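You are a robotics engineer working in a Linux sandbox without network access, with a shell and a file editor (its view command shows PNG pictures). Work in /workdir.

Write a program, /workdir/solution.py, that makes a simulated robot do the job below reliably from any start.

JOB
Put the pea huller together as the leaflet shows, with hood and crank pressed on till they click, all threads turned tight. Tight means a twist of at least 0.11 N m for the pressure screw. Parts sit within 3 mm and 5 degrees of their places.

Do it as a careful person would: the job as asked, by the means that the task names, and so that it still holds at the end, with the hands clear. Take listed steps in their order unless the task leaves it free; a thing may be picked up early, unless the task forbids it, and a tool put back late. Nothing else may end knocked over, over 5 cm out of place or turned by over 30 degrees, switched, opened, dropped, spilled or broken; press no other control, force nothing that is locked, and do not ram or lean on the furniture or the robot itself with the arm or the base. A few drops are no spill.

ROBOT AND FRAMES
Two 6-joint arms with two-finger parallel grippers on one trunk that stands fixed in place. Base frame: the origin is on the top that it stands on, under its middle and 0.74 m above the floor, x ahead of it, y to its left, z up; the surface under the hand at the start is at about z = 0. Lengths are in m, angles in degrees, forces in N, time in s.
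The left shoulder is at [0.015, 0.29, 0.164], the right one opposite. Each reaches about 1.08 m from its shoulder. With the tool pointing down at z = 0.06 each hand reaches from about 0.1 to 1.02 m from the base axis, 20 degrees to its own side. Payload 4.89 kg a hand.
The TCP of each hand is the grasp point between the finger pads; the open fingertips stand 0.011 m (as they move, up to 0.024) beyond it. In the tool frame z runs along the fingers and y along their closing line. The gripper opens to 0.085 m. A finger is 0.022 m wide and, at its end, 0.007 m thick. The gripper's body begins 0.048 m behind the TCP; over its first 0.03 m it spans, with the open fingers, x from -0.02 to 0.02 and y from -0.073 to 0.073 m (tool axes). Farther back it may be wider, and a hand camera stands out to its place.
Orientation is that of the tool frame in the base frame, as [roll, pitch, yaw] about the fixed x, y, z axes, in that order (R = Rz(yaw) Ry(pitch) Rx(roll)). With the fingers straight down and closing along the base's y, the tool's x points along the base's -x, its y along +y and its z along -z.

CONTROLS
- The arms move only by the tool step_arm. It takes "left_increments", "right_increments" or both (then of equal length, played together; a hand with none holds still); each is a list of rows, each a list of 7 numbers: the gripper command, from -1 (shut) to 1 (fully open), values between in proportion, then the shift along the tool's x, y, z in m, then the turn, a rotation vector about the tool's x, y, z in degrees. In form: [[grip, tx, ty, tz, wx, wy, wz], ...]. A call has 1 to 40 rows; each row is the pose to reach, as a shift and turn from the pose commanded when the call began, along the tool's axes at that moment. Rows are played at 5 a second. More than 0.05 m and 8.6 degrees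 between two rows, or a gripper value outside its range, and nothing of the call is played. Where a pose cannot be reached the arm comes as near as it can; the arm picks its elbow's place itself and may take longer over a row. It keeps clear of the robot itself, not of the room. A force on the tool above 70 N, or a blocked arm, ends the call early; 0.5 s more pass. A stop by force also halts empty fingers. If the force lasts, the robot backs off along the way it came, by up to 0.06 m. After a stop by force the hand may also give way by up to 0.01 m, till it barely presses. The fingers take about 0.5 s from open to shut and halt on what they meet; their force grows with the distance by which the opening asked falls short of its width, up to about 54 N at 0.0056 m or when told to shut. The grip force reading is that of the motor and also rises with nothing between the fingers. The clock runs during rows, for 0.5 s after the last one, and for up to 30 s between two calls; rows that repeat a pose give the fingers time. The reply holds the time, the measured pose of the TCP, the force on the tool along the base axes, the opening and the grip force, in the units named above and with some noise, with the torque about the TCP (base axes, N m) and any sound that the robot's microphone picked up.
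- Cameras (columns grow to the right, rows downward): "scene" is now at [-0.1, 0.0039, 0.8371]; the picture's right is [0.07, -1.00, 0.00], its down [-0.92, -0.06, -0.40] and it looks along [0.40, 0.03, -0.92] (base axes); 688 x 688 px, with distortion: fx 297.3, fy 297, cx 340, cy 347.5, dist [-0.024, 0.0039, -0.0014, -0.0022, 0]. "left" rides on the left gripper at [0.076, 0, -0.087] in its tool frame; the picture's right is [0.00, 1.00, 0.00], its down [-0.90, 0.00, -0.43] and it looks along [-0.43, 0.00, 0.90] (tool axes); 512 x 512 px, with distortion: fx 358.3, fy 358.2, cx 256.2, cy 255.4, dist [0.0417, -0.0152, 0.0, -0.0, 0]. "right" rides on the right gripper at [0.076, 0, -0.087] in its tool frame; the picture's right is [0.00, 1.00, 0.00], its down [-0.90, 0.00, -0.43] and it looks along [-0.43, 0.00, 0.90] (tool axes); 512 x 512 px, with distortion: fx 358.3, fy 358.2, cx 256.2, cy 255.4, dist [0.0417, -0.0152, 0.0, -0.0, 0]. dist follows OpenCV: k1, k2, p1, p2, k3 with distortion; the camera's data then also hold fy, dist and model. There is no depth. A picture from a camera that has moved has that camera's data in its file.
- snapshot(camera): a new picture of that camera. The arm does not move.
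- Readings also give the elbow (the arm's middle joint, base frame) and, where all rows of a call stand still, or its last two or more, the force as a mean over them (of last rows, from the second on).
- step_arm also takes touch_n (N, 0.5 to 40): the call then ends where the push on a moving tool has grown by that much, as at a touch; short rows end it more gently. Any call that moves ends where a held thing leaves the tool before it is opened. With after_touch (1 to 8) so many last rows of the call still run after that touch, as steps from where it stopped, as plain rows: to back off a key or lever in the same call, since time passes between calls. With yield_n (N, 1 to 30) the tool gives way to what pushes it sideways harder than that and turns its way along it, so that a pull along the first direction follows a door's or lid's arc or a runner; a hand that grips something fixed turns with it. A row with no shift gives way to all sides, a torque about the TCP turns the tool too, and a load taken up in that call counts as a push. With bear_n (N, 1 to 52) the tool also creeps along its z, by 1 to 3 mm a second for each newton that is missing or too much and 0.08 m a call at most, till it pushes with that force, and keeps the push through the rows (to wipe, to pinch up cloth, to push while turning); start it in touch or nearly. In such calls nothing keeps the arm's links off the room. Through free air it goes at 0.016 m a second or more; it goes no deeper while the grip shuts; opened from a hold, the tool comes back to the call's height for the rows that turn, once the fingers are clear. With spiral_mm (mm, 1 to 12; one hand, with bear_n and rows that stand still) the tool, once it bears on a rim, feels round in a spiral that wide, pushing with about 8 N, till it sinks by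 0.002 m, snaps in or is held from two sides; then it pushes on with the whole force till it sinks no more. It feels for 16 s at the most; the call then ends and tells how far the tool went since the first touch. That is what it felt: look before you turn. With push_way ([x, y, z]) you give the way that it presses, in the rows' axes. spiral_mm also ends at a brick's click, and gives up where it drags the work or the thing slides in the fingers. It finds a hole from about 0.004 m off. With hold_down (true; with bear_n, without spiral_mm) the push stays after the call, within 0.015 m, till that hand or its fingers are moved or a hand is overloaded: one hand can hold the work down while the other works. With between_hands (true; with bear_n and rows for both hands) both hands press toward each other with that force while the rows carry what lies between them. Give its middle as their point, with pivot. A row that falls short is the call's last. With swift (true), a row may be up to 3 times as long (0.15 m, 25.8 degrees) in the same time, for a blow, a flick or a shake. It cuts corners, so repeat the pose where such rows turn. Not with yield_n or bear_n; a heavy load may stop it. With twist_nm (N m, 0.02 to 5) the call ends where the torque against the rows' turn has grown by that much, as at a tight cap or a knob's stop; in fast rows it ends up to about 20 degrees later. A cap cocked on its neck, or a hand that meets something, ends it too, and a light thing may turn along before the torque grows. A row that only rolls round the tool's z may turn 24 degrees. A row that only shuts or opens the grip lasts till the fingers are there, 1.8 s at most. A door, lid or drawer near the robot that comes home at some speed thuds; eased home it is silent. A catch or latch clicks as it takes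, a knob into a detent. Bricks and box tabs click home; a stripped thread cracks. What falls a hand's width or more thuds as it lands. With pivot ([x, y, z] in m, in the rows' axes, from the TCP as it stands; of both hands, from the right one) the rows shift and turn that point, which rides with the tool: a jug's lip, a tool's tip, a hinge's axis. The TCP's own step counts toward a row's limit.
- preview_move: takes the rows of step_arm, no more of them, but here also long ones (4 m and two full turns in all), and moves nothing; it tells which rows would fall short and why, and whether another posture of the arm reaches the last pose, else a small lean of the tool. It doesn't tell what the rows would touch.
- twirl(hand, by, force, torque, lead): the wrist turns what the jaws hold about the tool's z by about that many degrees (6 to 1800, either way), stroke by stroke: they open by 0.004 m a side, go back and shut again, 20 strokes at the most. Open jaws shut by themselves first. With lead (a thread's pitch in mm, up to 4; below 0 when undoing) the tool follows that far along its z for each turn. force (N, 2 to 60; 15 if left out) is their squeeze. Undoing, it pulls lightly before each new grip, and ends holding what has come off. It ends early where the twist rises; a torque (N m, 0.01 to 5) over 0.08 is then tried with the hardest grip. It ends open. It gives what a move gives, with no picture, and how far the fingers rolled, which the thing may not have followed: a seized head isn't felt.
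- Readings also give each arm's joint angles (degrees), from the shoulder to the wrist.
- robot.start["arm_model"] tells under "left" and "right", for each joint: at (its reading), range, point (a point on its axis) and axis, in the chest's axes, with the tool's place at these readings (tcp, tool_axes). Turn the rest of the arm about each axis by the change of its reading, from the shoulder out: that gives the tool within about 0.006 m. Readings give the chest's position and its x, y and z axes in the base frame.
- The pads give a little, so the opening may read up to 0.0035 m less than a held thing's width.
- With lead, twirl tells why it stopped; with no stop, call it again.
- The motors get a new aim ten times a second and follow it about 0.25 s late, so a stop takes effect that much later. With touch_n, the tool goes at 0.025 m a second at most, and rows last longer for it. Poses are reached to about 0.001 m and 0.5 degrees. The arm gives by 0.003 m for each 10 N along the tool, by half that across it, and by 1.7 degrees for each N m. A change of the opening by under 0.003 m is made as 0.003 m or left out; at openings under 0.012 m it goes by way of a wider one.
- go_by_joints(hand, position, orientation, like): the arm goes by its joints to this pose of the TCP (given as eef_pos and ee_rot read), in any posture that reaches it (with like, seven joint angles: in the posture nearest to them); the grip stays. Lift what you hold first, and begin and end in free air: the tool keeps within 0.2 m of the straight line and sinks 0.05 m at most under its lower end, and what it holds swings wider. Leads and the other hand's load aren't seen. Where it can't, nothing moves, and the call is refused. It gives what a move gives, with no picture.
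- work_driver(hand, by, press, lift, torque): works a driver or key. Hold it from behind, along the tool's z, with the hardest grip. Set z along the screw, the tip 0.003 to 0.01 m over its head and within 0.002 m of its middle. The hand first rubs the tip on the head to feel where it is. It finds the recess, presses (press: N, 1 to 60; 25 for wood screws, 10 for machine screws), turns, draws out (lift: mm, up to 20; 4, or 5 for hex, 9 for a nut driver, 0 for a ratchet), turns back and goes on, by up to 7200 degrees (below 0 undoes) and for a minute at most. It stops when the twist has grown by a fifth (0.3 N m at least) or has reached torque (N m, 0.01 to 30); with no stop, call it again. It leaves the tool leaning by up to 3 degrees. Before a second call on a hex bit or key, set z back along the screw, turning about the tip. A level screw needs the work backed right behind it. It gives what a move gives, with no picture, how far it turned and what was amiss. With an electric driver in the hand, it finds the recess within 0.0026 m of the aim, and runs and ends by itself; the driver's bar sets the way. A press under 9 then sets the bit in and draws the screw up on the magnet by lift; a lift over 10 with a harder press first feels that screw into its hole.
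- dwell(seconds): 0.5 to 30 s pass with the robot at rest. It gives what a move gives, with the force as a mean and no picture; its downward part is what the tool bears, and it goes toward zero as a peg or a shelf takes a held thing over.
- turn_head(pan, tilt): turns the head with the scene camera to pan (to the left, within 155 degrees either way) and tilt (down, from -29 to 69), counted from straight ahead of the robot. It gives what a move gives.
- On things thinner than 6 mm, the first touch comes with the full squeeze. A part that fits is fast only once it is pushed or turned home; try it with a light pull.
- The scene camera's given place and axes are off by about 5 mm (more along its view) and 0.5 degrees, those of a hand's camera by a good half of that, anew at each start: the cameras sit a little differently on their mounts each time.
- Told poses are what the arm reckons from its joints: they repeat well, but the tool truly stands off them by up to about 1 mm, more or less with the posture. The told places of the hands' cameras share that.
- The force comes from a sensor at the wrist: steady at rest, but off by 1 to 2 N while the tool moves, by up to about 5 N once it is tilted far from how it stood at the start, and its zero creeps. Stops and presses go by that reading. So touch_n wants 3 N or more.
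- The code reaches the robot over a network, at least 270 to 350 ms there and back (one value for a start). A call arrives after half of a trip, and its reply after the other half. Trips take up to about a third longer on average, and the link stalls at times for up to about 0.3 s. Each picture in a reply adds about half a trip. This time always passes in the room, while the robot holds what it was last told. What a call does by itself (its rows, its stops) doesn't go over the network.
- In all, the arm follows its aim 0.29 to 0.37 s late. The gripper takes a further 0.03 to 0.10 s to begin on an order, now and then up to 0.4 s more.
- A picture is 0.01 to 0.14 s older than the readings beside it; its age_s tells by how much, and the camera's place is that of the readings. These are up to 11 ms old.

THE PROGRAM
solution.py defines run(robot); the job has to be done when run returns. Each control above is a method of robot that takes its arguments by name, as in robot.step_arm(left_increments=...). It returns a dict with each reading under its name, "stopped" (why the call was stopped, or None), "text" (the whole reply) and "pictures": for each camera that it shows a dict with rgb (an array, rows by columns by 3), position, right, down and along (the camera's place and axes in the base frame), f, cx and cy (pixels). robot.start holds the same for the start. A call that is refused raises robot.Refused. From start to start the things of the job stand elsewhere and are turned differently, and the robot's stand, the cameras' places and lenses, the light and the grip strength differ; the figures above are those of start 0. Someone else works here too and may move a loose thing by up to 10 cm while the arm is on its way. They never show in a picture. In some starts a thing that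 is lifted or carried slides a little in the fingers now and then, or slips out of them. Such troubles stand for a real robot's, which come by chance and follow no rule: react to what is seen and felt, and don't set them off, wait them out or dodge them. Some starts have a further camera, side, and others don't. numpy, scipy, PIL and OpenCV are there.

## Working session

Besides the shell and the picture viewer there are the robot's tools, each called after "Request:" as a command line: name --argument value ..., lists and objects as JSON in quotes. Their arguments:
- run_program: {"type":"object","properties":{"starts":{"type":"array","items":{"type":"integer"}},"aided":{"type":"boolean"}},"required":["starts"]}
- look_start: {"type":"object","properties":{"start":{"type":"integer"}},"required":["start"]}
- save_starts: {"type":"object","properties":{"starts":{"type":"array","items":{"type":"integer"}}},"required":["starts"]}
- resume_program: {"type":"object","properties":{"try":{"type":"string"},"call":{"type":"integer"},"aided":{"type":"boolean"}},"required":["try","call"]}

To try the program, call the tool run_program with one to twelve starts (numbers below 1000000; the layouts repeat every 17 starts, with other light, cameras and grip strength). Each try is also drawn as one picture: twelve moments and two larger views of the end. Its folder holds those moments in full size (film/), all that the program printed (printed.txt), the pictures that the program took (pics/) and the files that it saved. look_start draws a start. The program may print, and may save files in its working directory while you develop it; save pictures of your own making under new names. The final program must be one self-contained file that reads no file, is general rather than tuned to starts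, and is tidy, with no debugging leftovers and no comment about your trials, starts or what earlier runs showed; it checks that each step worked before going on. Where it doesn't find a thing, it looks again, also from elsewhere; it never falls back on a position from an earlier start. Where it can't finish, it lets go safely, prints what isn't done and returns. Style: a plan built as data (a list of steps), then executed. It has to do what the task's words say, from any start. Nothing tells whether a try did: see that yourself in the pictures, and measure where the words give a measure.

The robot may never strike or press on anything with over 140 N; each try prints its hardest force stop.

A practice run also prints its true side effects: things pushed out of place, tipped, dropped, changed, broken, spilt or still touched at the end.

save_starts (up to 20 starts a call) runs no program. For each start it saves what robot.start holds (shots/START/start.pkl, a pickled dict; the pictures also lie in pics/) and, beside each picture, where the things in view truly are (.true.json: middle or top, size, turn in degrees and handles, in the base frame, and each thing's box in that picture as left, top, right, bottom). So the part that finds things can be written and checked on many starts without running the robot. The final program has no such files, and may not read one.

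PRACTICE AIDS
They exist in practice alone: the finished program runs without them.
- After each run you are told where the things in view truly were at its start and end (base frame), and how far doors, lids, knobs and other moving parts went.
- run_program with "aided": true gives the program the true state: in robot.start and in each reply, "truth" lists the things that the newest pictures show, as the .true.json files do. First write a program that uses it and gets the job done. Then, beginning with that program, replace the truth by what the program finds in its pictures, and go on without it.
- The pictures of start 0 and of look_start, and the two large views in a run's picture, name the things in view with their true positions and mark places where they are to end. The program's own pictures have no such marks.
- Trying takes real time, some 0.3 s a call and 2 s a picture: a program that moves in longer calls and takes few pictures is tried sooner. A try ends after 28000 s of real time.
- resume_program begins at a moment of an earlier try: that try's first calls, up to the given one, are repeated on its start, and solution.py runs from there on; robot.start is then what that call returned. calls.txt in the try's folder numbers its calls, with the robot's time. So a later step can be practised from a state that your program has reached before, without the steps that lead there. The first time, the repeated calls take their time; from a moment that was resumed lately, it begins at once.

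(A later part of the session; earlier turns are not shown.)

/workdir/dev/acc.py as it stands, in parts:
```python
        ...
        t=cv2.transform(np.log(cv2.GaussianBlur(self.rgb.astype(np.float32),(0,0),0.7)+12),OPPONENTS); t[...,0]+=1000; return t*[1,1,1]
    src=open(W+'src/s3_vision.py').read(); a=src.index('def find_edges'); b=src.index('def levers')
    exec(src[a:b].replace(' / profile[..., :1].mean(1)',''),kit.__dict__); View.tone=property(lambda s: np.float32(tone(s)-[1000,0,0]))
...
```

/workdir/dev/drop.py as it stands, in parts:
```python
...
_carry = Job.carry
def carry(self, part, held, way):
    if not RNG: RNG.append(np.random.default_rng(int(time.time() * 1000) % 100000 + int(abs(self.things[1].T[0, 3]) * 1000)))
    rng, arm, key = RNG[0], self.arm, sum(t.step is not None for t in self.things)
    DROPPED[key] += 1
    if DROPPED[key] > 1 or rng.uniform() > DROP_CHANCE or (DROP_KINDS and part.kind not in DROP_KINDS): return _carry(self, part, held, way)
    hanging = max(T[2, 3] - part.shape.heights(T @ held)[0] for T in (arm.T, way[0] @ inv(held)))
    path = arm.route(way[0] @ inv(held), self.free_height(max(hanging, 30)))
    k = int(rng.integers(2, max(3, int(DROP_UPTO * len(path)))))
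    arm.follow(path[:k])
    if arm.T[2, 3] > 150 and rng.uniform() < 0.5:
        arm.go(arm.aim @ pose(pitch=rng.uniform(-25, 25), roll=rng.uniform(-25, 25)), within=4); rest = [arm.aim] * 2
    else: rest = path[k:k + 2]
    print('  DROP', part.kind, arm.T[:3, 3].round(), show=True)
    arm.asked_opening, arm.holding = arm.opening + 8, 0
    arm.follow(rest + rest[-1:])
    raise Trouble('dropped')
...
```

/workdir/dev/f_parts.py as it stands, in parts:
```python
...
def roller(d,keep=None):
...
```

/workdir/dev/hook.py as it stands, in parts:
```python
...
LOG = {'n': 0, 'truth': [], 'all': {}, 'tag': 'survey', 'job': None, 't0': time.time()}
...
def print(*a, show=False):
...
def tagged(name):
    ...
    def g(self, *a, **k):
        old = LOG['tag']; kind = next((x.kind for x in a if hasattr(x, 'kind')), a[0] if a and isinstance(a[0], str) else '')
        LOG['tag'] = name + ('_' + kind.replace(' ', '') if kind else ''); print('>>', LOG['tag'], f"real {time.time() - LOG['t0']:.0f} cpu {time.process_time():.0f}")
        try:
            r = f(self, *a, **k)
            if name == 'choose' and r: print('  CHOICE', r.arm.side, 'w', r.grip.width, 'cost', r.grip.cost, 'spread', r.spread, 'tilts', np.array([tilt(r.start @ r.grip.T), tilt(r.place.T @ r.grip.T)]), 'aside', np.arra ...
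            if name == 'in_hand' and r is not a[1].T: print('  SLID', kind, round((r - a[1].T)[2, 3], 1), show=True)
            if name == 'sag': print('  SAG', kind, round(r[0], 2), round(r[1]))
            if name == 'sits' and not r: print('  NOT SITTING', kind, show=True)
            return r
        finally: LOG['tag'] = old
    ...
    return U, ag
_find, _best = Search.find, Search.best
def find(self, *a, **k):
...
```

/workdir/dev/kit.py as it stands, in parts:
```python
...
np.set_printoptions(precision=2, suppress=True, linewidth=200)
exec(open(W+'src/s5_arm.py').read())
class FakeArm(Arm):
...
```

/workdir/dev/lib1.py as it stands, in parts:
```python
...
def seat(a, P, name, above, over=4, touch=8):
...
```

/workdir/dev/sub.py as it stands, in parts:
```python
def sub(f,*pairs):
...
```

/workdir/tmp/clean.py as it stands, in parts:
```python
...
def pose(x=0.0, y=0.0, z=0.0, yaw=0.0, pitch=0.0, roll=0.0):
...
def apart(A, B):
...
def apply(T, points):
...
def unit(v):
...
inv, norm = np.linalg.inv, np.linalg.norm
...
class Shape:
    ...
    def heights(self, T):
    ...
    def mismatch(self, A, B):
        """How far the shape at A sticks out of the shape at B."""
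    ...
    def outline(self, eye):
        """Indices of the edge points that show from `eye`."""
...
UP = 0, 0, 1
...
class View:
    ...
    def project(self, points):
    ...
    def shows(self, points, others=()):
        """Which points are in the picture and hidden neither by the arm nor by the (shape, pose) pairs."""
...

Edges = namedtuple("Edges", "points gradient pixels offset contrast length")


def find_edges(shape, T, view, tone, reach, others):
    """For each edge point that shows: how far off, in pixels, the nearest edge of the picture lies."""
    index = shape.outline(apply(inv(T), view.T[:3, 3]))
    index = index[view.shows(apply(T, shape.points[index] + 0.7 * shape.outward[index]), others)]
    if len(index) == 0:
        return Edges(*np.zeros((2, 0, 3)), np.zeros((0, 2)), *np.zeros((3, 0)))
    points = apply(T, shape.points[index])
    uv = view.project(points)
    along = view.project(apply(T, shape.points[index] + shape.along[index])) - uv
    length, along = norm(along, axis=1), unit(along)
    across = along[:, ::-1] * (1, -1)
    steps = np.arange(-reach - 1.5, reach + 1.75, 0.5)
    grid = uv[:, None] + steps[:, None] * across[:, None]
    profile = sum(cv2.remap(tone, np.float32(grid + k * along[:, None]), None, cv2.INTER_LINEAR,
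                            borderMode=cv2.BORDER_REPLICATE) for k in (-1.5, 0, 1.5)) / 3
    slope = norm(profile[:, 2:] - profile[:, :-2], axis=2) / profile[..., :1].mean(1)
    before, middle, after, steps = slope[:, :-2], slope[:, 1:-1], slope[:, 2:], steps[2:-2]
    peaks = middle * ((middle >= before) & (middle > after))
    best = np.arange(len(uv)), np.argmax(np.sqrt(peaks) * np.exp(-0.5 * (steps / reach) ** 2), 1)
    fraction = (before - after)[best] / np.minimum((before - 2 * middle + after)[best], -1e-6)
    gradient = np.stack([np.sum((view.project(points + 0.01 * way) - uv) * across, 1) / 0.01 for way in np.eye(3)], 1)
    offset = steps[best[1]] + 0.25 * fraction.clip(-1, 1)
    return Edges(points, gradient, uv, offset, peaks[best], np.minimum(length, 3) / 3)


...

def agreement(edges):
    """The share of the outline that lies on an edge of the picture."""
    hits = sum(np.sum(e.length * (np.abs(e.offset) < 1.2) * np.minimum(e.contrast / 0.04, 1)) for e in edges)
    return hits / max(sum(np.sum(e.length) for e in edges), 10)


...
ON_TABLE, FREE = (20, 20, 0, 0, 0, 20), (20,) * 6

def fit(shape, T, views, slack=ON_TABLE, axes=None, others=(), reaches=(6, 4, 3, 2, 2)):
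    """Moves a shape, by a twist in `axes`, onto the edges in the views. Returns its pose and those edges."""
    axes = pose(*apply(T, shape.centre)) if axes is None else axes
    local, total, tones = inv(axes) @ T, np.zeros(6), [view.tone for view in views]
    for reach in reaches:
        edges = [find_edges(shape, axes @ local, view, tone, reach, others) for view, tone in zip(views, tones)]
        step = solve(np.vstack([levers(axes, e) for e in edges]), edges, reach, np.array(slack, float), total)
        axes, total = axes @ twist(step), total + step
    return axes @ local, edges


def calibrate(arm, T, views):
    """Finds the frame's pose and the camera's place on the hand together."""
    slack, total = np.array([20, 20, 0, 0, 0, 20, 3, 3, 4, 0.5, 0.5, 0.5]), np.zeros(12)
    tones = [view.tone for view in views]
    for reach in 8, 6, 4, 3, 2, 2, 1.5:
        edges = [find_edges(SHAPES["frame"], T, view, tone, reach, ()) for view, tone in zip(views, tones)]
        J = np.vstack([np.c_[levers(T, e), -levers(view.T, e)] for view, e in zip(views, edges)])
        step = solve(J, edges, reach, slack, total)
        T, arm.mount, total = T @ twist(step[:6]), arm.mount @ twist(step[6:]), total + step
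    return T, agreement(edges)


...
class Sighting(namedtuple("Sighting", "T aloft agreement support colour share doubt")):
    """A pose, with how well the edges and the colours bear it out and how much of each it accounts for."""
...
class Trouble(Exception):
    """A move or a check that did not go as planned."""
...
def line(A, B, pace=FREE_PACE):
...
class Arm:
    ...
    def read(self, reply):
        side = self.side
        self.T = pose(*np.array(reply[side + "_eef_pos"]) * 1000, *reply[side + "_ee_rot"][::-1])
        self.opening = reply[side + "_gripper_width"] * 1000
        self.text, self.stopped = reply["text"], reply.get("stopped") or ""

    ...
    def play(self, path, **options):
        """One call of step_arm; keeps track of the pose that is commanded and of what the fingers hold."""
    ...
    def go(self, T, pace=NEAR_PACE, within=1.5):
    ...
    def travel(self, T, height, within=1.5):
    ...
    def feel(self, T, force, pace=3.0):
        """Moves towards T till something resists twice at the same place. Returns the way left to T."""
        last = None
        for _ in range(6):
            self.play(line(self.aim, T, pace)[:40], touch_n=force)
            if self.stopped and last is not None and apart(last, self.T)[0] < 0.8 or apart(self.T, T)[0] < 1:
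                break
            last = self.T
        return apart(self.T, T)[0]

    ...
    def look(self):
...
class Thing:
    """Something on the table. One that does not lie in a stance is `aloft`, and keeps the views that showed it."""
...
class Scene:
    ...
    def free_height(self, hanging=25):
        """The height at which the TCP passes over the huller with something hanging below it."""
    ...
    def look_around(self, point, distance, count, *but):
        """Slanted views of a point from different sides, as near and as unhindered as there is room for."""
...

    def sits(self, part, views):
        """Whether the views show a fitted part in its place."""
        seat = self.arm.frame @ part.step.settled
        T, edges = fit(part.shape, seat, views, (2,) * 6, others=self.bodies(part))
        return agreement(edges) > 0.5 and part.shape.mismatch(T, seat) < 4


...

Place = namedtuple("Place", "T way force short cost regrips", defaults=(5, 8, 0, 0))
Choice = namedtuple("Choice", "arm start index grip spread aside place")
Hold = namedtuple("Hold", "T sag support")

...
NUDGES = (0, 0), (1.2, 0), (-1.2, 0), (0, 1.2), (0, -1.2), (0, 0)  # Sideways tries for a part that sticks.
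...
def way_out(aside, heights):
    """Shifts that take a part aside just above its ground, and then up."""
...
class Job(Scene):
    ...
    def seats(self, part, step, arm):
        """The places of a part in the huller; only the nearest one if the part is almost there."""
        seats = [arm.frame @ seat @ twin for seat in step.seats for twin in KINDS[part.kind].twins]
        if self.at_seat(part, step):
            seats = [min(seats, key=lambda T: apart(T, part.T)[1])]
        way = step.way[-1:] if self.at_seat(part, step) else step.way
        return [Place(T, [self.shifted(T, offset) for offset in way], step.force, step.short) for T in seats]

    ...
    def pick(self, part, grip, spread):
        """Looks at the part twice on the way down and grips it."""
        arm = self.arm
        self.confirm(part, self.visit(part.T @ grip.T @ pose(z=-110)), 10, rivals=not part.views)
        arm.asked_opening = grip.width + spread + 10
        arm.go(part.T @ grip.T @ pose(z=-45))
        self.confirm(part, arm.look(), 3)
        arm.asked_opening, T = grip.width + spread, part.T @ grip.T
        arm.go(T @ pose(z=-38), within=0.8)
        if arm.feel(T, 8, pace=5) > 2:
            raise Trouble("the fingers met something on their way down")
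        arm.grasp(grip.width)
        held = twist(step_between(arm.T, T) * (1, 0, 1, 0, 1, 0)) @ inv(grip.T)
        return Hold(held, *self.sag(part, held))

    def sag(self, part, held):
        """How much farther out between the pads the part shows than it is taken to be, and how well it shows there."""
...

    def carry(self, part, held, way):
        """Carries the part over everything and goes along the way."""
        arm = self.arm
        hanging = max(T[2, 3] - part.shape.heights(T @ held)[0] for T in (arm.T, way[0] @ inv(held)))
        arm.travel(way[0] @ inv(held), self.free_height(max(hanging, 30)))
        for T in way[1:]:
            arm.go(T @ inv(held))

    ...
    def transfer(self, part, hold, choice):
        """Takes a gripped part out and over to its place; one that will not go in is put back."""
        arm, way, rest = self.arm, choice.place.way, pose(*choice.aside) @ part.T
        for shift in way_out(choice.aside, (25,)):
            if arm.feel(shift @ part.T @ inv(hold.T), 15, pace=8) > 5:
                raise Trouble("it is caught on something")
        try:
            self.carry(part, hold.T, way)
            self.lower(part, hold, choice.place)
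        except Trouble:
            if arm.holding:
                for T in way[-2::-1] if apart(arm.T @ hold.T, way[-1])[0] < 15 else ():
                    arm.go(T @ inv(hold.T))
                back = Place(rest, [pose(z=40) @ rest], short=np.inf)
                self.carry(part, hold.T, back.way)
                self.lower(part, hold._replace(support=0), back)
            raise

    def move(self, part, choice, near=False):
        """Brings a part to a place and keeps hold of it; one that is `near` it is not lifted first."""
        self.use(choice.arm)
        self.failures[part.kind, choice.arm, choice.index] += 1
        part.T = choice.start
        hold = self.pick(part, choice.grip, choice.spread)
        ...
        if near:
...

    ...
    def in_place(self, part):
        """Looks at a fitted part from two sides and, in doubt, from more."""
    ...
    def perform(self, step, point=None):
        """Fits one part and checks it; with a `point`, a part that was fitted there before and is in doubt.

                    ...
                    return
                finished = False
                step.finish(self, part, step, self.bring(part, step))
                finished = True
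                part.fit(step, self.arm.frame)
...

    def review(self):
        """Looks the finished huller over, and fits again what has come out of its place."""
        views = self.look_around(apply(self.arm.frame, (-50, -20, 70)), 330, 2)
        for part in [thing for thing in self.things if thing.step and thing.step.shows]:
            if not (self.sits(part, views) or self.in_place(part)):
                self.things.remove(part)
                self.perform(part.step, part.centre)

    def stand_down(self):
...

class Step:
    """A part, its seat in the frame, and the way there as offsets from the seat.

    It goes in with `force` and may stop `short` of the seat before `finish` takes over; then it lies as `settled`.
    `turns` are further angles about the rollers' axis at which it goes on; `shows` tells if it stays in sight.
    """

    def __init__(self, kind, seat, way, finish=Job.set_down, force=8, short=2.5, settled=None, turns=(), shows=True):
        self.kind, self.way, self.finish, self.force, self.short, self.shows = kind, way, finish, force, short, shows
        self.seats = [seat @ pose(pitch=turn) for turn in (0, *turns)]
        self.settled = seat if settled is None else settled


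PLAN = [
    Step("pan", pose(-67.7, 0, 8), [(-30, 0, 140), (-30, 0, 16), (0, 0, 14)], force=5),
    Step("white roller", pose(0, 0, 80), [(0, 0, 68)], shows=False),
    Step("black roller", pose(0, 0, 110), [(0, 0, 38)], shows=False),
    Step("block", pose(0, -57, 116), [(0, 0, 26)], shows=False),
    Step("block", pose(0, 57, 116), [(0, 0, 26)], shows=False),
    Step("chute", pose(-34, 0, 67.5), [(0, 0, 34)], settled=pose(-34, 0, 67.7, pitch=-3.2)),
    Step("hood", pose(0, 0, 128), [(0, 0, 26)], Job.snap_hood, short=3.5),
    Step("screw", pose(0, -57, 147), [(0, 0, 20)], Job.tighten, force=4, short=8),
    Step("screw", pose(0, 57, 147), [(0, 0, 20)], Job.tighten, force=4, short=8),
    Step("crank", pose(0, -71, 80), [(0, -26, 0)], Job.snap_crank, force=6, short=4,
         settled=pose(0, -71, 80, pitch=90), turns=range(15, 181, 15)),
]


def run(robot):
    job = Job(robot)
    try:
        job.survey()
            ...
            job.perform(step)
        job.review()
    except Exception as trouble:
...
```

```bash
cd /workdir/dev; cp -r ../src ../tmp/src_029; python3 - <<'EOF'
from sub import sub
sub('src/s3_vision.py',
'''def calibrate(arm, T, views):''','''DEPTHS = np.arange(-4, 20, 0.25)


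def imprint(shape, held, view):
    """For each edge point of a held shape: the picture's contrast as it moves through the DEPTHS along the fingers."""
    edge = apply(held, shape.points[shape.outline(apply(inv(held), view.arm.mount[:3, 3]))])
    points = apply(view.hand, edge[:, None] + DEPTHS[:, None] * UP)
    tone = sample(view.tone, view.project(points))
    seen = view.shows(points[:, ::16].reshape(-1, 3)).reshape(len(edge), -1).all(1)
    return np.minimum(norm(tone[:, 2:] - tone[:, :-2], axis=2) / tone[:, 1:-1, 0], 0.08) * seen[:, None]


def slide(before, after):
    """How far along the fingers two imprints lie apart, and how alike they then are."""
    width = np.sum(DEPTHS < -DEPTHS[0])
    windows = [before[:, :width]] + [after[:, k:k + width] for k in range(after.shape[1] - width + 1)]
    windows = unit(np.array([(window - window.mean(1, keepdims=True)).ravel() for window in windows]))
    likeness = windows[1:] @ windows[0]
    return DEPTHS[np.argmax(likeness)] - DEPTHS[0], likeness.max()


def calibrate(arm, T, views):''',
'''Edges = namedtuple("Edges", "points gradient pixels offset contrast length")
''','''Edges = namedtuple("Edges", "points gradient pixels offset contrast length")


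def sample(picture, pixels):
    return cv2.remap(picture, np.float32(pixels), None, cv2.INTER_LINEAR, borderMode=cv2.BORDER_REPLICATE)
''',
'''    profile = sum(cv2.remap(tone, np.float32(grid + k * along[:, None]), None, cv2.INTER_LINEAR,
                            borderMode=cv2.BORDER_REPLICATE) for k in (-1.5, 0, 1.5)) / 3
''','''    profile = sum(sample(tone, grid + k * along[:, None]) for k in (-1.5, 0, 1.5)) / 3
''',
'''def agreement(edges):''','''def extent(edges):
    return sum(np.sum(e.length) for e in edges)


def agreement(edges):''',
"hits / max(sum(np.sum(e.length) for e in edges), 10)","hits / max(extent(edges), 10)",
'''def fit(shape, T, views, slack=ON_TABLE, axes=None, others=(), reaches=(6, 4, 3, 2, 2)):
    """Moves a shape, by a twist in `axes`, onto the edges in the views. Returns its pose and those edges."""
    axes = pose(*apply(T, shape.centre)) if axes is None else axes
    local, total, tones = inv(axes) @ T, np.zeros(6), [view.tone for view in views]
    for reach in reaches:
''','''def fit(shape, T, views, slack=ON_TABLE, others=()):
    """Moves a shape onto the edges in the views. Returns its pose and those edges."""
    axes = pose(*apply(T, shape.centre))
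    local, total, tones = inv(axes) @ T, np.zeros(6), [view.tone for view in views]
    for reach in 6, 4, 3, 2, 2:
''')
sub('src/s5_arm.py',
'''        self.opening = reply[side + "_gripper_width"] * 1000
''','''        self.opening, self.force = reply[side + "_gripper_width"] * 1000, np.array(reply[side + "_wrist_force"])
''',
'''        """Moves towards T till something resists twice at the same place. Returns the way left to T."""
        last = None
        for _ in range(6):
            self.play(line(self.aim, T, pace)[:40], touch_n=force)
            if self.stopped and last is not None and apart(last, self.T)[0] < 0.8 or apart(self.T, T)[0] < 1:
                break
''','''        """Moves towards T till it bears on something or is stopped twice at the same place. Returns the way left."""
        last, idle, way = None, self.force, unit((T - self.T)[:3, 3])
        for _ in range(6):
            self.play(line(self.aim, T, pace)[:40], touch_n=force)
            if self.stopped:
                blocked = last is not None and apart(last, self.T)[0] < 0.8
            else:
                blocked = (idle - self.force) @ way > force / 2
            if blocked or apart(self.T, T)[0] < 1:
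                break
''')
sub('src/s7_scene.py',
'''    def sits(self, part, views):
        """Whether the views show a fitted part in its place."""
''','''    def sits(self, part, views, if_hidden=False):
        """Whether the views show a fitted part in its place."""
''',
'''        return agreement(edges) > 0.5 and part.shape.mismatch(T, seat) < 4
''','''        if extent(edges) < 30:
            return if_hidden
        return agreement(edges) > 0.6 and part.shape.mismatch(T, seat) < 4
''')
s=open('/workdir/src/s8_job.py').read()
a=s.index("        return Hold(held, *self.sag(part, held))"); b=s.index("    def move(self, part, choice")
s=s[:a]+'''        return Hold(held, imprint(part.shape, held, arm.look()))

    def in_hand(self, part, hold):
        """The part's pose in the hand, corrected if it has slid since it was gripped."""
        distance, likeness = slide(hold.imprint, imprint(part.shape, hold.T, self.arm.look()))
        if likeness < 0.15:
            raise Trouble("it has turned in the fingers")
        return pose(z=distance) @ hold.T

    def carry(self, part, held, T):
        """Carries the part over everything to T."""
        arm = self.arm
        hanging = max(hand[2, 3] - part.shape.heights(hand @ held)[0] for hand in (arm.T, T @ inv(held)))
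        arm.travel(T @ inv(held), self.free_height(max(hanging, 30)))

    def lower(self, part, hold, place, way):
        """Takes the part along a way and into its place by touch, trying a little to each side if it sticks."""
        arm, held, gate, touch = self.arm, hold.T, place.way[-1], place.touch
        inward = unit(place.T[:3, 3] - gate[:3, 3])
        for a, b in NUDGES:
            nudge = pose(a, b, 0) if abs(inward[2]) > 0.5 else pose(a, 0, b)
            held = self.in_hand(part, hold) if way else held
            for T in way:
                arm.go(nudge @ T @ inv(held), within=0.6 if T is gate else 1.5)
            aim = pose(*touch.beyond * inward) @ nudge @ place.T
            if arm.feel(aim @ inv(held), touch.force) - touch.beyond < touch.short:
                part.T = arm.T @ held
                return
            arm.go(nudge @ gate @ inv(held), pace=10, within=4)
            way = [gate]
        raise Trouble("it did not go into its place")

    def transfer(self, part, hold, choice):
        """Takes a gripped part out and over to its place; one that will not go in is carried back."""
        arm, way, origin = self.arm, choice.place.way, part.T
        for shift in way_out(choice.aside, (25,)):
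            if arm.feel(shift @ origin @ inv(hold.T), 15, pace=8) > 5:
                raise Trouble("it is caught on something")
        try:
            self.carry(part, hold.T, pose(z=10) @ way[0])
            self.lower(part, hold, choice.place, way)
        except Trouble:
            if arm.holding:
                for T in way[-2::-1] if apart(arm.T @ hold.T, way[-1])[0] < 20 else ():
                    arm.go(T @ inv(hold.T))
                self.carry(part, hold.T, pose(*choice.aside, 40) @ origin)
            raise

'''+s[b:]
open('/workdir/src/s8_job.py','w').write(s)
sub('src/s8_job.py',
'''Place = namedtuple("Place", "T way force short cost regrips", defaults=(5, 8, 0, 0))
''','''# A part is put in with a force, aiming so far beyond its place, and may stop so far short of it.
Touch = namedtuple("Touch", "force beyond short", defaults=(8, 3, 2.5))
Place = namedtuple("Place", "T way touch cost regrips", defaults=(Touch(5, short=8), 0, 0))
''',
'"T sag support"','"T imprint"',
"for offset in way], step.force, step.short) for","for offset in way], step.touch) for",
'''            self.lower(part, hold, choice.place)
        else:''','''            self.lower(part, hold, choice.place, [])
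        else:''',
'''                finished = False
                step.finish(''','''                finished = False
                self.review(step.covers)
                step.finish(''',
'''    def review(self):
        """Looks the finished huller over, and fits again what has come out of its place."""
        views = self.look_around(apply(self.arm.frame, (-50, -20, 70)), 330, 2)
        for part in [thing for thing in self.things if thing.step and thing.step.shows]:
            if not (self.sits(part, views) or self.in_place(part)):
                self.things.remove(part)
                self.perform(part.step, part.centre)
''','''    def review(self, kinds):
        """Looks the fitted parts of some kinds over, and fits again what has come out of its place."""
        parts = [thing for thing in self.things if thing.step and thing.kind in kinds]
        if not parts:
            return
        middle = np.mean([part.centre for part in parts], 0)
        radius = max(norm(part.centre - middle) + part.shape.radius for part in parts)
        views = self.look_around(middle, 170 + radius, 2, *parts)
        for part in [part for part in parts if not self.sits(part, views, if_hidden=True)]:
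            if not self.in_place(part):
                print(f"The {part.kind} seems to have left its place.")
                self.things.remove(part)
                self.perform(part.step, part.centre)
''')
s=open('/workdir/src/s8_job.py').read()
a=s.index("class Step:"); b=s.index("def run(robot)")
s=s[:a]+'''class Step:
    """A part, its seat in the frame, and the way there as offsets from the seat.

    It goes in by `touch`, then `finish` takes over and leaves it as `settled`. `turns` are further angles about the
    rollers' axis at which it goes on. It `covers` some earlier parts, which are therefore checked once more first.
    """

    def __init__(self, kind, seat, way, touch=Touch(), finish=Job.set_down, settled=None, turns=(), covers=()):
        self.kind, self.way, self.touch, self.finish, self.covers = kind, way, touch, finish, covers
        self.seats = [seat @ pose(pitch=turn) for turn in (0, *turns)]
        self.settled = seat if settled is None else settled


# A block is not pressed down, since that would lever up the other end of the black roller.
PLAN = [
    Step("pan", pose(-67.7, 0, 8), [(-30, 0, 140), (-30, 0, 16), (0, 0, 14)], Touch(force=5)),
    Step("white roller", pose(0, 0, 80), [(0, 0, 68)]),
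    Step("black roller", pose(0, 0, 110), [(0, 0, 38)]),
    Step("block", pose(0, -57, 116), [(0, 0, 26)], Touch(beyond=0)),
    Step("block", pose(0, 57, 116), [(0, 0, 26)], Touch(beyond=0)),
    Step("chute", pose(-34, 0, 67.5), [(0, 0, 34)], settled=pose(-34, 0, 67.7, pitch=-3.2), covers=("pan", "block")),
    Step("hood", pose(0, 0, 128), [(0, 0, 26)], Touch(short=3.5), Job.snap_hood, covers=("black roller", "block")),
    Step("screw", pose(0, -57, 147), [(0, 0, 20)], Touch(force=4, short=8), Job.tighten),
    Step("screw", pose(0, 57, 147), [(0, 0, 20)], Touch(force=4, short=8), Job.tighten),
    Step("crank", pose(0, -71, 80), [(0, -26, 0)], Touch(force=6, short=4), Job.snap_crank,
         settled=pose(0, -71, 80, pitch=90), turns=range(15, 181, 15)),
]
IN_SIGHT_AT_THE_END = "pan", "chute", "hood", "screw", "crank"


'''+s[b:].replace("job.review()","job.review(IN_SIGHT_AT_THE_END)")
open('/workdir/src/s8_job.py','w').write(s)
sub('dev/hook.py',
"            if name == 'in_hand' and r is not a[1].T: print(","            if name == 'in_hand' and (r - a[1].T)[2, 3] > 1.2: print(",
"            if name == 'sag': print('  SAG', kind, round(r[0], 2), round(r[1]))\n","",
"_find, _best =","_slide = slide\ndef slide(a, b):\n    r = _slide(a, b); print('  SLIDE', LOG['tag'], r[0], round(float(r[1]), 2)); return r\n_find, _best =")
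sub('dev/drop.py',"def carry(self, part, held, way):\n","def carry(self, part, held, T):\n    way = [T]\n","return _carry(self, part, held, way)","return _carry(self, part, held, T)")
EOF
cd ..; cat > dev/resume60.py <<'EOF'


# ======== go on from a moment at which the first five parts were fitted
STOCK = tuple(k for k in STOCK if k not in ('pan', 'white roller', 'black roller', 'block'))
_measure = Job.measure_frame
def measure(self):
    views = _measure(self)
    if len(self.things) == 1:
        for step in DONE:
            t = Thing(step.kind, Sighting(pose(), False, 0, 0, 0, 0, 0)); t.fit(step, self.arm.frame); self.things.append(t)
    return views
Job.measure_frame = measure
DONE, PLAN = PLAN[:5], PLAN[5:]
EOF
./build.sh dev/hook.py dev/resume60.py; awk 'length>120' tmp/clean.py; grep -n "reaches=\|axes=" tmp/clean.py; grep -n "^25[5-9] " runs/029_start60/calls.txt
```

```text
built
255:255 525.0 s step_arm
256:256 526.5 s step_arm
257:257 526.9 s snapshot
258:258 532.6 s step_arm
259:259 538.5 s step_arm
```

```bash
cd /workdir; ls; ls runs | tail -30; cat build.sh; cat dev/resume60.py; cat dev/hook.py; wc -l src/*.py
```

```text
build.sh
dev
pics
runs
shots
solution.py
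src
start0
tmp
027_start12
027_start3
027_start5
027_start6
027_start7
027_start9
028_start44
028_start45
028_start46
028_start47
028_start48
028_start49
028_start50
028_start51
028_start52
028_start53
028_start54
028_start55
029_start54
029_start56
029_start57
029_start58
029_start59
029_start60
029_start61
029_start62
029_start63
029_start64
029_start65
029_start66
#!/bin/bash
cd /workdir
cat src/s[0-9]_*.py > tmp/clean.py
cat tmp/clean.py "$@" > solution.py
python3 -c "import solution" && echo built


# ======== go on from a moment at which the first five parts were fitted
STOCK = tuple(k for k in STOCK if k not in ('pan', 'white roller', 'black roller', 'block'))
_measure = Job.measure_frame
def measure(self):
    views = _measure(self)
    if len(self.things) == 1:
        for step in DONE:
            t = Thing(step.kind, Sighting(pose(), False, 0, 0, 0, 0, 0)); t.fit(step, self.arm.frame); self.things.append(t)
    return views
Job.measure_frame = measure
DONE, PLAN = PLAN[:5], PLAN[5:]


# ======== development hooks
import pickle, time, traceback, warnings
warnings.simplefilter('ignore', UserWarning)
np.set_printoptions(precision=1, suppress=True, linewidth=200)
LOG = {'n': 0, 'truth': [], 'all': {}, 'tag': 'survey', 'job': None, 't0': time.time()}
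NAMES = {'pea pan': 'pan', 'white drive roller': 'white roller', 'black rubber roller': 'black roller', 'bearing block': 'block', 'feed chute': 'chute',
         'huller hood': 'hood', 'pressure screw': 'screw', 'huller crank': 'crank', 'huller leaflet': 'leaflet', 'roller rest': 'roller rest', 'screw holder': 'screw holder'}
import builtins
LOGFILE = []
def print(*a, show=False):
    if not LOGFILE: LOGFILE.append(open('log.txt', 'w', buffering=1))
    builtins.print(*a, file=LOGFILE[0])
    if show or str(a[0]).startswith(('The ', 'Stopped', 'While')): builtins.print(*[str(x).split('; the commanded')[0].replace('. Looking again.', '')[:130] for x in a])
class Spy:
    def __init__(s, robot): s.r = robot; s.start = robot.start; s.Refused = robot.Refused; s.calls = 0
    def __getattr__(s, name):
        def call(**kw):
            s.calls += 1
            r = getattr(s.r, name)(**kw)
            if name == 'snapshot':
                LOG['truth'] = r.get('truth') or []; LOG['pic'] = r['pictures'][kw['camera']]
            elif name == 'preview_move':
                print(f'[{s.calls}] preview', r['text'][:230].replace('\n', ' '))
            else:
                h = kw.get('hand') or ('left' if 'left_increments' in kw else 'right')
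                extra = [l.replace('the force on the tool changed by as much as was asked', 'TOUCH').split('; the commanded')[0][:150] for l in r['text'].split('\n') if not l.startswith(('left_', 'right_', 'clock', 'chest', 'head', 'left joints', 'right joints'))]
                opts = {k: v for k, v in kw.items() if 'increments' not in k and k not in ('hand', 'push_way')}
                print(f"[{s.calls}] {r['clock']:.0f}s {h[0]} n{len(kw.get(h + '_increments', ()))} {opts or ''} {np.array(r[h + '_eef_pos']) * 1000} {np.array(r[h + '_ee_rot'])} F{np.array(r[h + '_wrist_force'])} w{r[h + '_gripper_width'] * 1000:.1f}/{r[h + '_gripper_force']:.0f}", *extra)
            return r
        return call
_look = Arm.look
def look(self):
    v = _look(self); job = LOG['job']; LOG['n'] += 1
    pic = {k: x for k, x in LOG['pic'].items() if k != 'rgb'}
    v.name = name = f"v{LOG['n']:03d}_{LOG['tag']}"
    pickle.dump({'pic': pic, 'png': cv2.imencode('.png', v.rgb)[1], 'truth': LOG['truth'], 'side': self.side, 'hand': self.T, 'opening': self.opening, 'mount': self.mount,
                 'things': [(t.kind, t.T, t.step is not None) for t in job.things], 'frame': self.frame, 'hue': self.table_hue, 'table': job.table}, open(name + '.pkl', 'wb'))
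    v.truth = LOG['truth']
    print('  VIEW', name, *[f"{np.array(t['centre']) * 1000} y{t['yaw']:.0f} t{t['tilt']}" for t in v.truth if NAMES[t['name']].replace(' ', '') == name.split('_')[-1]])
    return v
Arm.look = look
def tagged(name):
    f = getattr(Job, name)
    def g(self, *a, **k):
        old = LOG['tag']; kind = next((x.kind for x in a if hasattr(x, 'kind')), a[0] if a and isinstance(a[0], str) else '')
        LOG['tag'] = name + ('_' + kind.replace(' ', '') if kind else ''); print('>>', LOG['tag'], f"real {time.time() - LOG['t0']:.0f} cpu {time.process_time():.0f}")
        try:
            r = f(self, *a, **k)
            if name == 'choose' and r: print('  CHOICE', r.arm.side, 'w', r.grip.width, 'cost', r.grip.cost, 'spread', r.spread, 'tilts', np.array([tilt(r.start @ r.grip.T), tilt(r.place.T @ r.grip.T)]), 'aside', np.array(r.aside), 'to', ps(r.place.T))
            if name == 'in_hand' and (r - a[1].T)[2, 3] > 1.2: print('  SLID', kind, round((r - a[1].T)[2, 3], 1), show=True)
            if name == 'sits' and not r: print('  NOT SITTING', kind, show=True)
            return r
        finally: LOG['tag'] = old
    setattr(Job, name, g)
def ps(T): return np.r_[T[:3, 3], Rotation.from_matrix(T[:3, :3]).as_euler('xyz', degrees=True)]
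for n in ('measure_frame', 'pick', 'in_hand', 'sag', 'in_place', 'snap_crank', 'choose', 'lower', 'seek', 'review', 'sits', 'back_off', 'approach'):
    if hasattr(Job, n): tagged(n)
_init = Job.__init__
def init(self, robot): LOG['job'] = self; _init(self, robot)
Job.__init__ = init
def nm(shape): return [n for n, s in SHAPES.items() if s is shape][0]
def sg(s): return f"{ps(s.T)} {'aloft ' if s.aloft else ''}a{s.agreement:.2f} e{s.support:.0f} c{s.colour:.2f} s{s.share:.2f} d{s.doubt:.2f}"
_fit = fit
def fit(shape, T, views, *a, **k):
    U, ag = _fit(shape, T, views, *a, **k)
    if not LOG.get('quiet'): print('  fit', nm(shape), ps(U), 'moved', step_between(T, U), f'mis {shape.mismatch(U, T):.1f} agree {agreement(ag):.2f}')
    return U, ag
_slide = slide
def slide(a, b):
    r = _slide(a, b); print('  SLIDE', LOG['tag'], r[0], round(float(r[1]), 2)); return r
_find, _best = Search.find, Search.best
def find(self, *a, **k):
    LOG['quiet'] = True
    try: r = _find(self, *a, **k)
    finally: LOG['quiet'] = False
    rest = [s for s in self.all if self.shape.mismatch(s.T, r.T) > 3]
    print('  BEST', nm(self.shape), sg(r), '| next', sg(_best(self, rest + [r._replace(doubt=9)])) if rest else '')
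    return r
def best(self, ss): self.all = ss; return _best(self, ss)
Search.find, Search.best = find, best
_run = run
_perform = Job.perform
def perform(self, *a):
    try: return _perform(self, *a)
    except Exception: print('EXC', traceback.format_exc()); raise
Job.perform = perform
def run(robot):
    try: _run(Spy(robot))
    except Exception: print('EXC', traceback.format_exc()); print('EXC', traceback.format_exc()[-300:], show=True)
    job = LOG['job']
    for a in job.arms: print('mount', a.side, step_between(CAMERA, a.mount), None if a.frame is None else ps(a.frame))
    print('real', round(time.time() - LOG['t0']), 'cpu', round(time.process_time()))
  239 src/s1_geometry.py
  118 src/s2_shapes.py
  157 src/s3_vision.py
  211 src/s4_finding.py
  202 src/s5_arm.py
   80 src/s6_parts.py
  168 src/s7_scene.py
  441 src/s8_job.py
 1616 total
```

```bash
cd /workdir; cat src/s5_arm.py src/s6_parts.py
```

```text
# ---------------------------------------------------------------- the arms

class Trouble(Exception):
    """A move or a check that did not go as planned."""


FREE_PACE, NEAR_PACE = 40, 14  # Per row, in the open and near things.


def line(A, B, pace=FREE_PACE):
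    step = step_between(A, B)
    count = int(max(norm(step[:3]) / pace, norm(step[3:]) / 7.5)) + 1
    return [A @ twist(step * k / count) for k in range(1, count + 1)]


class Arm:
    WRIST, OFFSET, WIDEST = 242, 134, 85

    def __init__(self, robot, side, sounds):
        self.robot, self.side, self.sounds = robot, side, sounds
        self.sign, self.shoulder = 1 if side == "left" else -1, SHOULDERS[side]
        self.parking = tool(-270, self.sign * 780, 380, self.sign * 140)
        self.mount, self.table_hue, self.frame = CAMERA, None, None
        self.read(robot.start)
        self.aim, self.asked_opening, self.holding = self.T, self.opening, 0

    def call(self, control, **arguments):
        try:
            reply = getattr(self.robot, control)(**arguments)
        except self.robot.Refused as refusal:
            raise Trouble(f"{control} was refused: {refusal}") from refusal
        self.sounds += re.findall(r"snap|click|pop", " ".join(re.findall(r"heard:.*", reply["text"])))
        return reply

    def read(self, reply):
        side = self.side
        self.T = pose(*np.array(reply[side + "_eef_pos"]) * 1000, *reply[side + "_ee_rot"][::-1])
        self.opening, self.force = reply[side + "_gripper_width"] * 1000, np.array(reply[side + "_wrist_force"])
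        self.text, self.stopped = reply["text"], reply.get("stopped") or ""

    # -------- moves

    def rows(self, path):
        rows, last = [], np.zeros(3)
        for T in path:
            step = step_between(self.aim, T)
            last = min(step[3:], step[3:] - 360 * unit(step[3:]), key=lambda turn: norm(turn - last))
            rows.append([min(2 * self.asked_opening / self.WIDEST - 1, 1.0), *(step[:3] / 1000), *last])
        return {self.side + "_increments": np.array(rows).tolist()}

    def play(self, path, **options):
        """One call of step_arm; keeps track of the pose that is commanded and of what the fingers hold."""
        self.read(self.call("step_arm", **self.rows(path), **options))
        gap, turn = apart(path[-1], self.T)
        on_track = not (options or self.stopped) and gap < 1.5 and turn < 1
        self.aim = path[-1] @ twist(0.3 * step_between(path[-1], self.T)) if on_track else self.T
        if self.holding and (self.opening < self.holding - 4 or "left the tool" in self.stopped):
            self.holding = 0
            raise Trouble("it slipped out of the fingers")
        if self.stopped and "as was asked" not in self.stopped:
            raise Trouble(f"the {self.side} arm was stopped: {self.stopped}")

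    def follow(self, path):
        """Moves through free air."""
        for first in range(0, len(path), 20):
            stretch = path[first:first + 20]
            self.play(line(self.aim, stretch[0])[:-1] + stretch)

    def settle(self, T, within):
        for _ in range(2):
            if max(apart(self.T, T) * np.array([1, 1.5])) > within:
                self.follow(line(self.aim, T) + [T])
        if max(apart(self.T, T)) > 4:
            raise Trouble(f"the {self.side} arm fell short of a pose")

    def go(self, T, pace=NEAR_PACE, within=1.5):
        self.follow(line(self.aim, T, pace) + [T])
        self.settle(T, within)

    def rise(self, height):
        if self.aim[2, 3] < height:
            self.follow(line(self.aim, at_height(self.aim, height)))

    def travel(self, T, height, within=1.5):
        self.follow(self.route(T, height))
        self.settle(T, within)

    def park(self):
        if apart(self.T, self.parking)[0] > 10:
            self.travel(self.parking, 330, within=4)

    def feel(self, T, force, pace=3.0):
        """Moves towards T till it bears on something or is stopped twice at the same place. Returns the way left."""
        last, idle, way = None, self.force, unit((T - self.T)[:3, 3])
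        for _ in range(6):
            self.play(line(self.aim, T, pace)[:40], touch_n=force)
            if self.stopped:
                blocked = last is not None and apart(last, self.T)[0] < 0.8
            else:
                blocked = (idle - self.force) @ way > force / 2
            if blocked or apart(self.T, T)[0] < 1:
                break
            last = self.T
        return apart(self.T, T)[0]

    def bear(self, way, force):
        """Pushes on the spot along a direction of the base frame."""
        self.play([self.aim] * 6, bear_n=force, push_way=(way @ self.aim[:3, :3]).tolist())

    def grip(self, opening):
        self.asked_opening, self.holding = opening, 0
        self.play([self.aim] * 3)

    def grasp(self, width):
        self.grip(0)
        if abs(self.opening - width) > 3:
            raise Trouble(f"the fingers closed to {self.opening:.0f} mm instead of {width:.0f} mm")
        self.holding = max(self.opening, 1)

    def let_go(self, opening):
        self.grip(opening)
        self.go(self.T @ pose(z=-45), within=4)

    def twirl(self, torque, lead):
        """Turns a screw in; tells whether its twist rose to the torque."""
        self.read(self.call("twirl", hand=self.side, by=1440, force=15, torque=torque, lead=lead))
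        self.aim, self.asked_opening, self.holding = self.T, self.opening, 0
        return "rose to the torque" in self.text

    def look(self):
        return View(self.call("snapshot", camera=self.side)["pictures"][self.side], self)

    # -------- what it can reach

    def posture(self, T):
        """For tool poses: the wrist's distance from the shoulder, the arm's heading and the wrist's roll."""
        wrist = T[..., :2, 3] - self.WRIST * T[..., :2, 2] - self.shoulder
        reach = norm(wrist, axis=-1)
        heading = bearing(wrist) + self.sign * np.degrees(np.arcsin(np.minimum(self.OFFSET / reach, 1)))
        look = bearing(np.stack([T[..., 1, 1] - T[..., 0, 0], -T[..., 0, 1] - T[..., 1, 0]], -1))
        return reach, heading, wrap(look - heading)

    def links(self, T):
        """For a tool pose: the pose of the upper arm and the middles of the three wrist housings."""
        base = pose(*self.shoulder, 164, self.posture(T)[1]) @ pose(y=-self.sign * 138)
        third = T[:3, 3] - self.WRIST * T[:3, 2]
        second = third - 100 * unit(np.cross(T[:3, 2], base[:3, 1]))
        first = second + self.sign * 127 * base[:3, 1]
        ahead, _, up = apply(inv(base), first)
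        span = np.hypot(ahead, up)
        bend = np.arccos(min((425 ** 2 - 392 ** 2 + span ** 2) / (2 * 425 * span), 1))
        return base @ pose(pitch=np.degrees(np.arctan2(ahead, up) - bend)), np.array([first, second, third])

    def room(self, T, opening, bodies):
        """The gap between the hand at T and the nearest body; negative where hand or wrist would touch the table."""
        fingers, wrist, radii = fingers_shape(round(opening)), self.links(T)[1], np.array([84, 64, 64])
        if fingers.heights(T)[0] < 1.2 or PALM.heights(T)[0] < 8 or np.any(wrist[:, 2] < radii + 5):
            return -1
        gaps = [np.min(shape.distance(apply(inv(U), wrist)) - radii) for shape, U in bodies if shape is not ROBOT]
        return min(clearance(fingers, T, bodies), clearance(PALM, T, bodies) - 5, *gaps)

    def effort(self, T):
        """For tool poses: 0 where they are upright and easy, more near the arm's limits and infinite beyond."""
        reach, _, roll = self.posture(T)
        nearest = np.interp(T[..., 2, 3], (20, 120), (235, 190))
        strain = np.max([(300 - reach) / (300 - nearest), (reach - 750) / 110, (np.abs(roll) - 140) / 31], 0).clip(0)
        return np.where((strain > 1) | (tilt(T) > 66), np.inf, 2 * strain + tilt(T) / 15 + np.abs(roll) / 400)

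    def route(self, T, height):
        """Up, round the shoulder at a height that is free, and down to T; the tool swings round upright."""
        ends = [at_height(end, max(end[2, 3], height)) for end in (self.aim, T)]
        states = []
        for end in ends:
            _, heading, roll = self.posture(end)
            spoke = end[:2, 3] - self.shoulder
            lean = step_between(tool(0, 0, 0, heading + roll), end)[3:]
            states.append(np.r_[norm(spoke), end[2, 3], bearing(spoke), heading + roll, lean])
        share = np.linspace(0, 1, 200)
        radius, z, angle, look, *lean = (states[0] + share[:, None] * (states[1] - states[0])).T
        lean = np.array(lean) * (1 - min(abs(look[-1] - look[0]) / 120, 1) * np.sin(np.pi * share))
        ahead = np.maximum(np.interp(share, (0, 1), (self.aim[0, 3], T[0, 3])), 380) - self.shoulder[0]
        way = np.c_[np.cos(np.radians(angle)), np.sin(np.radians(angle))]
        places = np.c_[self.shoulder + way * np.minimum(radius, ahead / np.maximum(way[:, 0], 1e-3))[:, None], z]
        turns = np.c_[look, np.transpose(lean)]
        rows = np.max([norm(np.diff(places, axis=0), axis=1) / 40, norm(np.diff(turns, axis=0), axis=1) / 7,
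                       np.abs(np.diff(angle)) / 7], axis=0)
        rows = np.r_[0, np.cumsum(rows + 1e-6)]
        marks = np.linspace(0, rows[-1], int(rows[-1]) + 2)[1:]
        samples = np.transpose([np.interp(marks, rows, column) for column in np.c_[places, turns].T])
        across = [tool(*s[:4]) @ twist(np.r_[0, 0, 0, s[4:]]) for s in samples]
        return line(self.aim, ends[0]) + across + line(ends[1], T, NEAR_PACE)

    def can_reach(self, poses, height):
        """Whether the arm can travel to the first of the poses and go on through the others."""
        path = self.route(poses[0], height)
        path = [path[k] for k in np.unique(np.linspace(0, len(path) - 1, 24).round().astype(int))] + poses[1:]
        try:
            return "fall short" not in self.call("preview_move", **self.rows(path))["text"]
        except Trouble:
            return False


# ---------------------------------------------------------------- how the parts lie and how they are held

Grip = namedtuple("Grip", "T width cost")
Kind = namedtuple("Kind", "grips stances twins")
X, Y, Z = pose(yaw=90), pose(), pose(roll=90)
MAKESHIFT = 3  # Grips that cost this much are too rough to fit a part with; they only bring it to the table.


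def pinch(point, axis, width, depth, cost=0.0):
    """Grips from all sides that close along an axis of a part, the fingertips `depth` beyond a point of it."""
    sides = [pose(*point) @ axis @ pose(pitch=angle) @ pose(yaw=yaw) for angle in range(0, 360, 15) for yaw in (0, 180)]
    return [Grip(side @ pose(x, 0, z - fingertip(width)), width, cost + extra)
            for side in sides for x, z, extra in ((0, depth, 0), (7, 3.5, 4), (-7, 3.5, 4))]


def lying(kind, pitch=0, roll=0, z=0):
    T = pose(pitch=pitch, roll=roll)
    return pose(z=z - SHAPES[kind].heights(T)[0]) @ T


def kind_of(kind, grips, stances, twins=(pose(),)):
    """Stances are pitch, roll and height, each with the number of regrips that it is away from upright."""
    return Kind(grips, [(lying(kind, *stance), regrips) for stance, regrips in stances.items()], np.array(twins))


HALF_TURN = pose(), pose(yaw=180)
ROLLS = [pose(pitch=angle) for angle in range(0, 360, 15)]
ROLLER_GRIPS = (pinch((0, 0, 0), X, 30, 7.5) + pinch((0, 25, 0), X, 30, 7.5, 2) + pinch((0, -25, 0), X, 30, 7.5, 2)
                + pinch((0, 62, 0), X, 11.6, 6, MAKESHIFT + 3))
PAN_WALLS = [grip for x, y, yaw in ((49, 0, -90), (0, 45, 0), (0, -45, 180))
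             for grip in pinch((x, y, 28), pose(yaw=yaw, roll=-3), 1.4, 7, MAKESHIFT)]
ROLLER_STANCES = {(0, 0, 8): np.inf, (0, 0): 0}
KINDS = {kind: kind_of(kind, *traits) for kind, traits in {
    "pan": (pinch((-71, 0, 28), Y, 17.2, 12) + pinch((-71, 0, 28), Z, 8.9, 8, 1) + PAN_WALLS,
            {(0, 0): 0, (90, 0): 1, (0, 90): 2, (0, -90): 2, (0, 180): 2}),
    "white roller": (ROLLER_GRIPS + pinch((0, -63, 0), X, 11.6, 6, MAKESHIFT), ROLLER_STANCES, ROLLS),
    "black roller": (ROLLER_GRIPS, ROLLER_STANCES, [roll @ turn for roll in ROLLS for turn in HALF_TURN]),
    "block": (pinch((0, 0, 22), Y, 20.8, 7) + pinch((0, 0, 14), Y, 20.8, 6, 1) + pinch((0, 0, 20), X, 22, 7, 1)
              + pinch((0, 0, 14.7), Z, 29.5, 5, 2), {(0, 0): 0, (0, 90): 1, (90, 0): 1, (0, 180): 2}, HALF_TURN),
    "chute": (pinch((-24, 0, 30), Y, 12, 6.5) + pinch((-24, 0, 30), X, 64, 6, 2) + pinch((0, 57, 8), Y, 7.6, 6, 3)
              + pinch((0, -57, 8), Y, 7.6, 6, 3), {(0, 0): 0, (-90, 0): 1, (0, 180): 2}),
    "hood": (pinch((0, 0, 17), X, 56, 9) + pinch((0, 0, 11), X, 56, 7, 1) + pinch((0, 30, 13), X, 56, 7, 2)
             + pinch((20, 0, 13), Z, 26.1, 9, 2), {(0, 0): 0, (0, 90): 1, (90, 0): 2, (0, 180): 2}, HALF_TURN),
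    "screw": (pinch((0, 0, 23), X, 25.4, 7.5) + pinch((0, 0, 3.5), X, 7.4, 4, MAKESHIFT),
              {(0, 0): 0, (0, 62): 1, (0, 90): 1, (0, 180): 2}, [pose(yaw=angle) for angle in range(0, 360, 20)]),
    "crank": (pinch((55, -50, 0), X, 20, 6) + pinch((55, -50, 0), Z, 20, 6) + pinch((30, -20, 0), Y, 7.6, 5, 3),
              {(0, 0): 0, (0, 180): 0}),
}.items()}
STOCK = ("leaflet", "hood", "pan", "black roller", "white roller", "roller rest", "chute", "crank", "screw holder",
         "block", "block", "screw", "screw")


def stances_of(kind):
    return [T for T, _ in KINDS[kind].stances] if kind in KINDS else [pose()]


@lru_cache(maxsize=None)
def straddles(kind, index, spread):
    """Whether the fingers, opened by `spread`, can come round a part and close on it without touching it elsewhere."""
    grip, part = KINDS[kind].grips[index], [(SHAPES[kind], np.eye(4))]
    return clearance(PALM, grip.T, part) > 3 and all(
        clearance(fingers_shape(round(grip.width + gap)), grip.T @ pose(z=z), part) > least
        for gap, z, least in ((3, 0, 0.3), (spread, 0, 1), (spread, -20, 1)))


class Thing:
    """Something on the table. One that does not lie in a stance is `aloft`, and keeps the views that showed it."""

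    def __init__(self, kind, sighting, views=()):
        self.kind, self.shape, self.T, self.aloft = kind, SHAPES[kind], sighting.T, sighting.aloft
        self.views, self.step = list(views), None

    @property
    def centre(self):
        return apply(self.T, self.shape.centre)

    def fit(self, step, frame):
        self.step, self.T = step, frame @ step.settled
```

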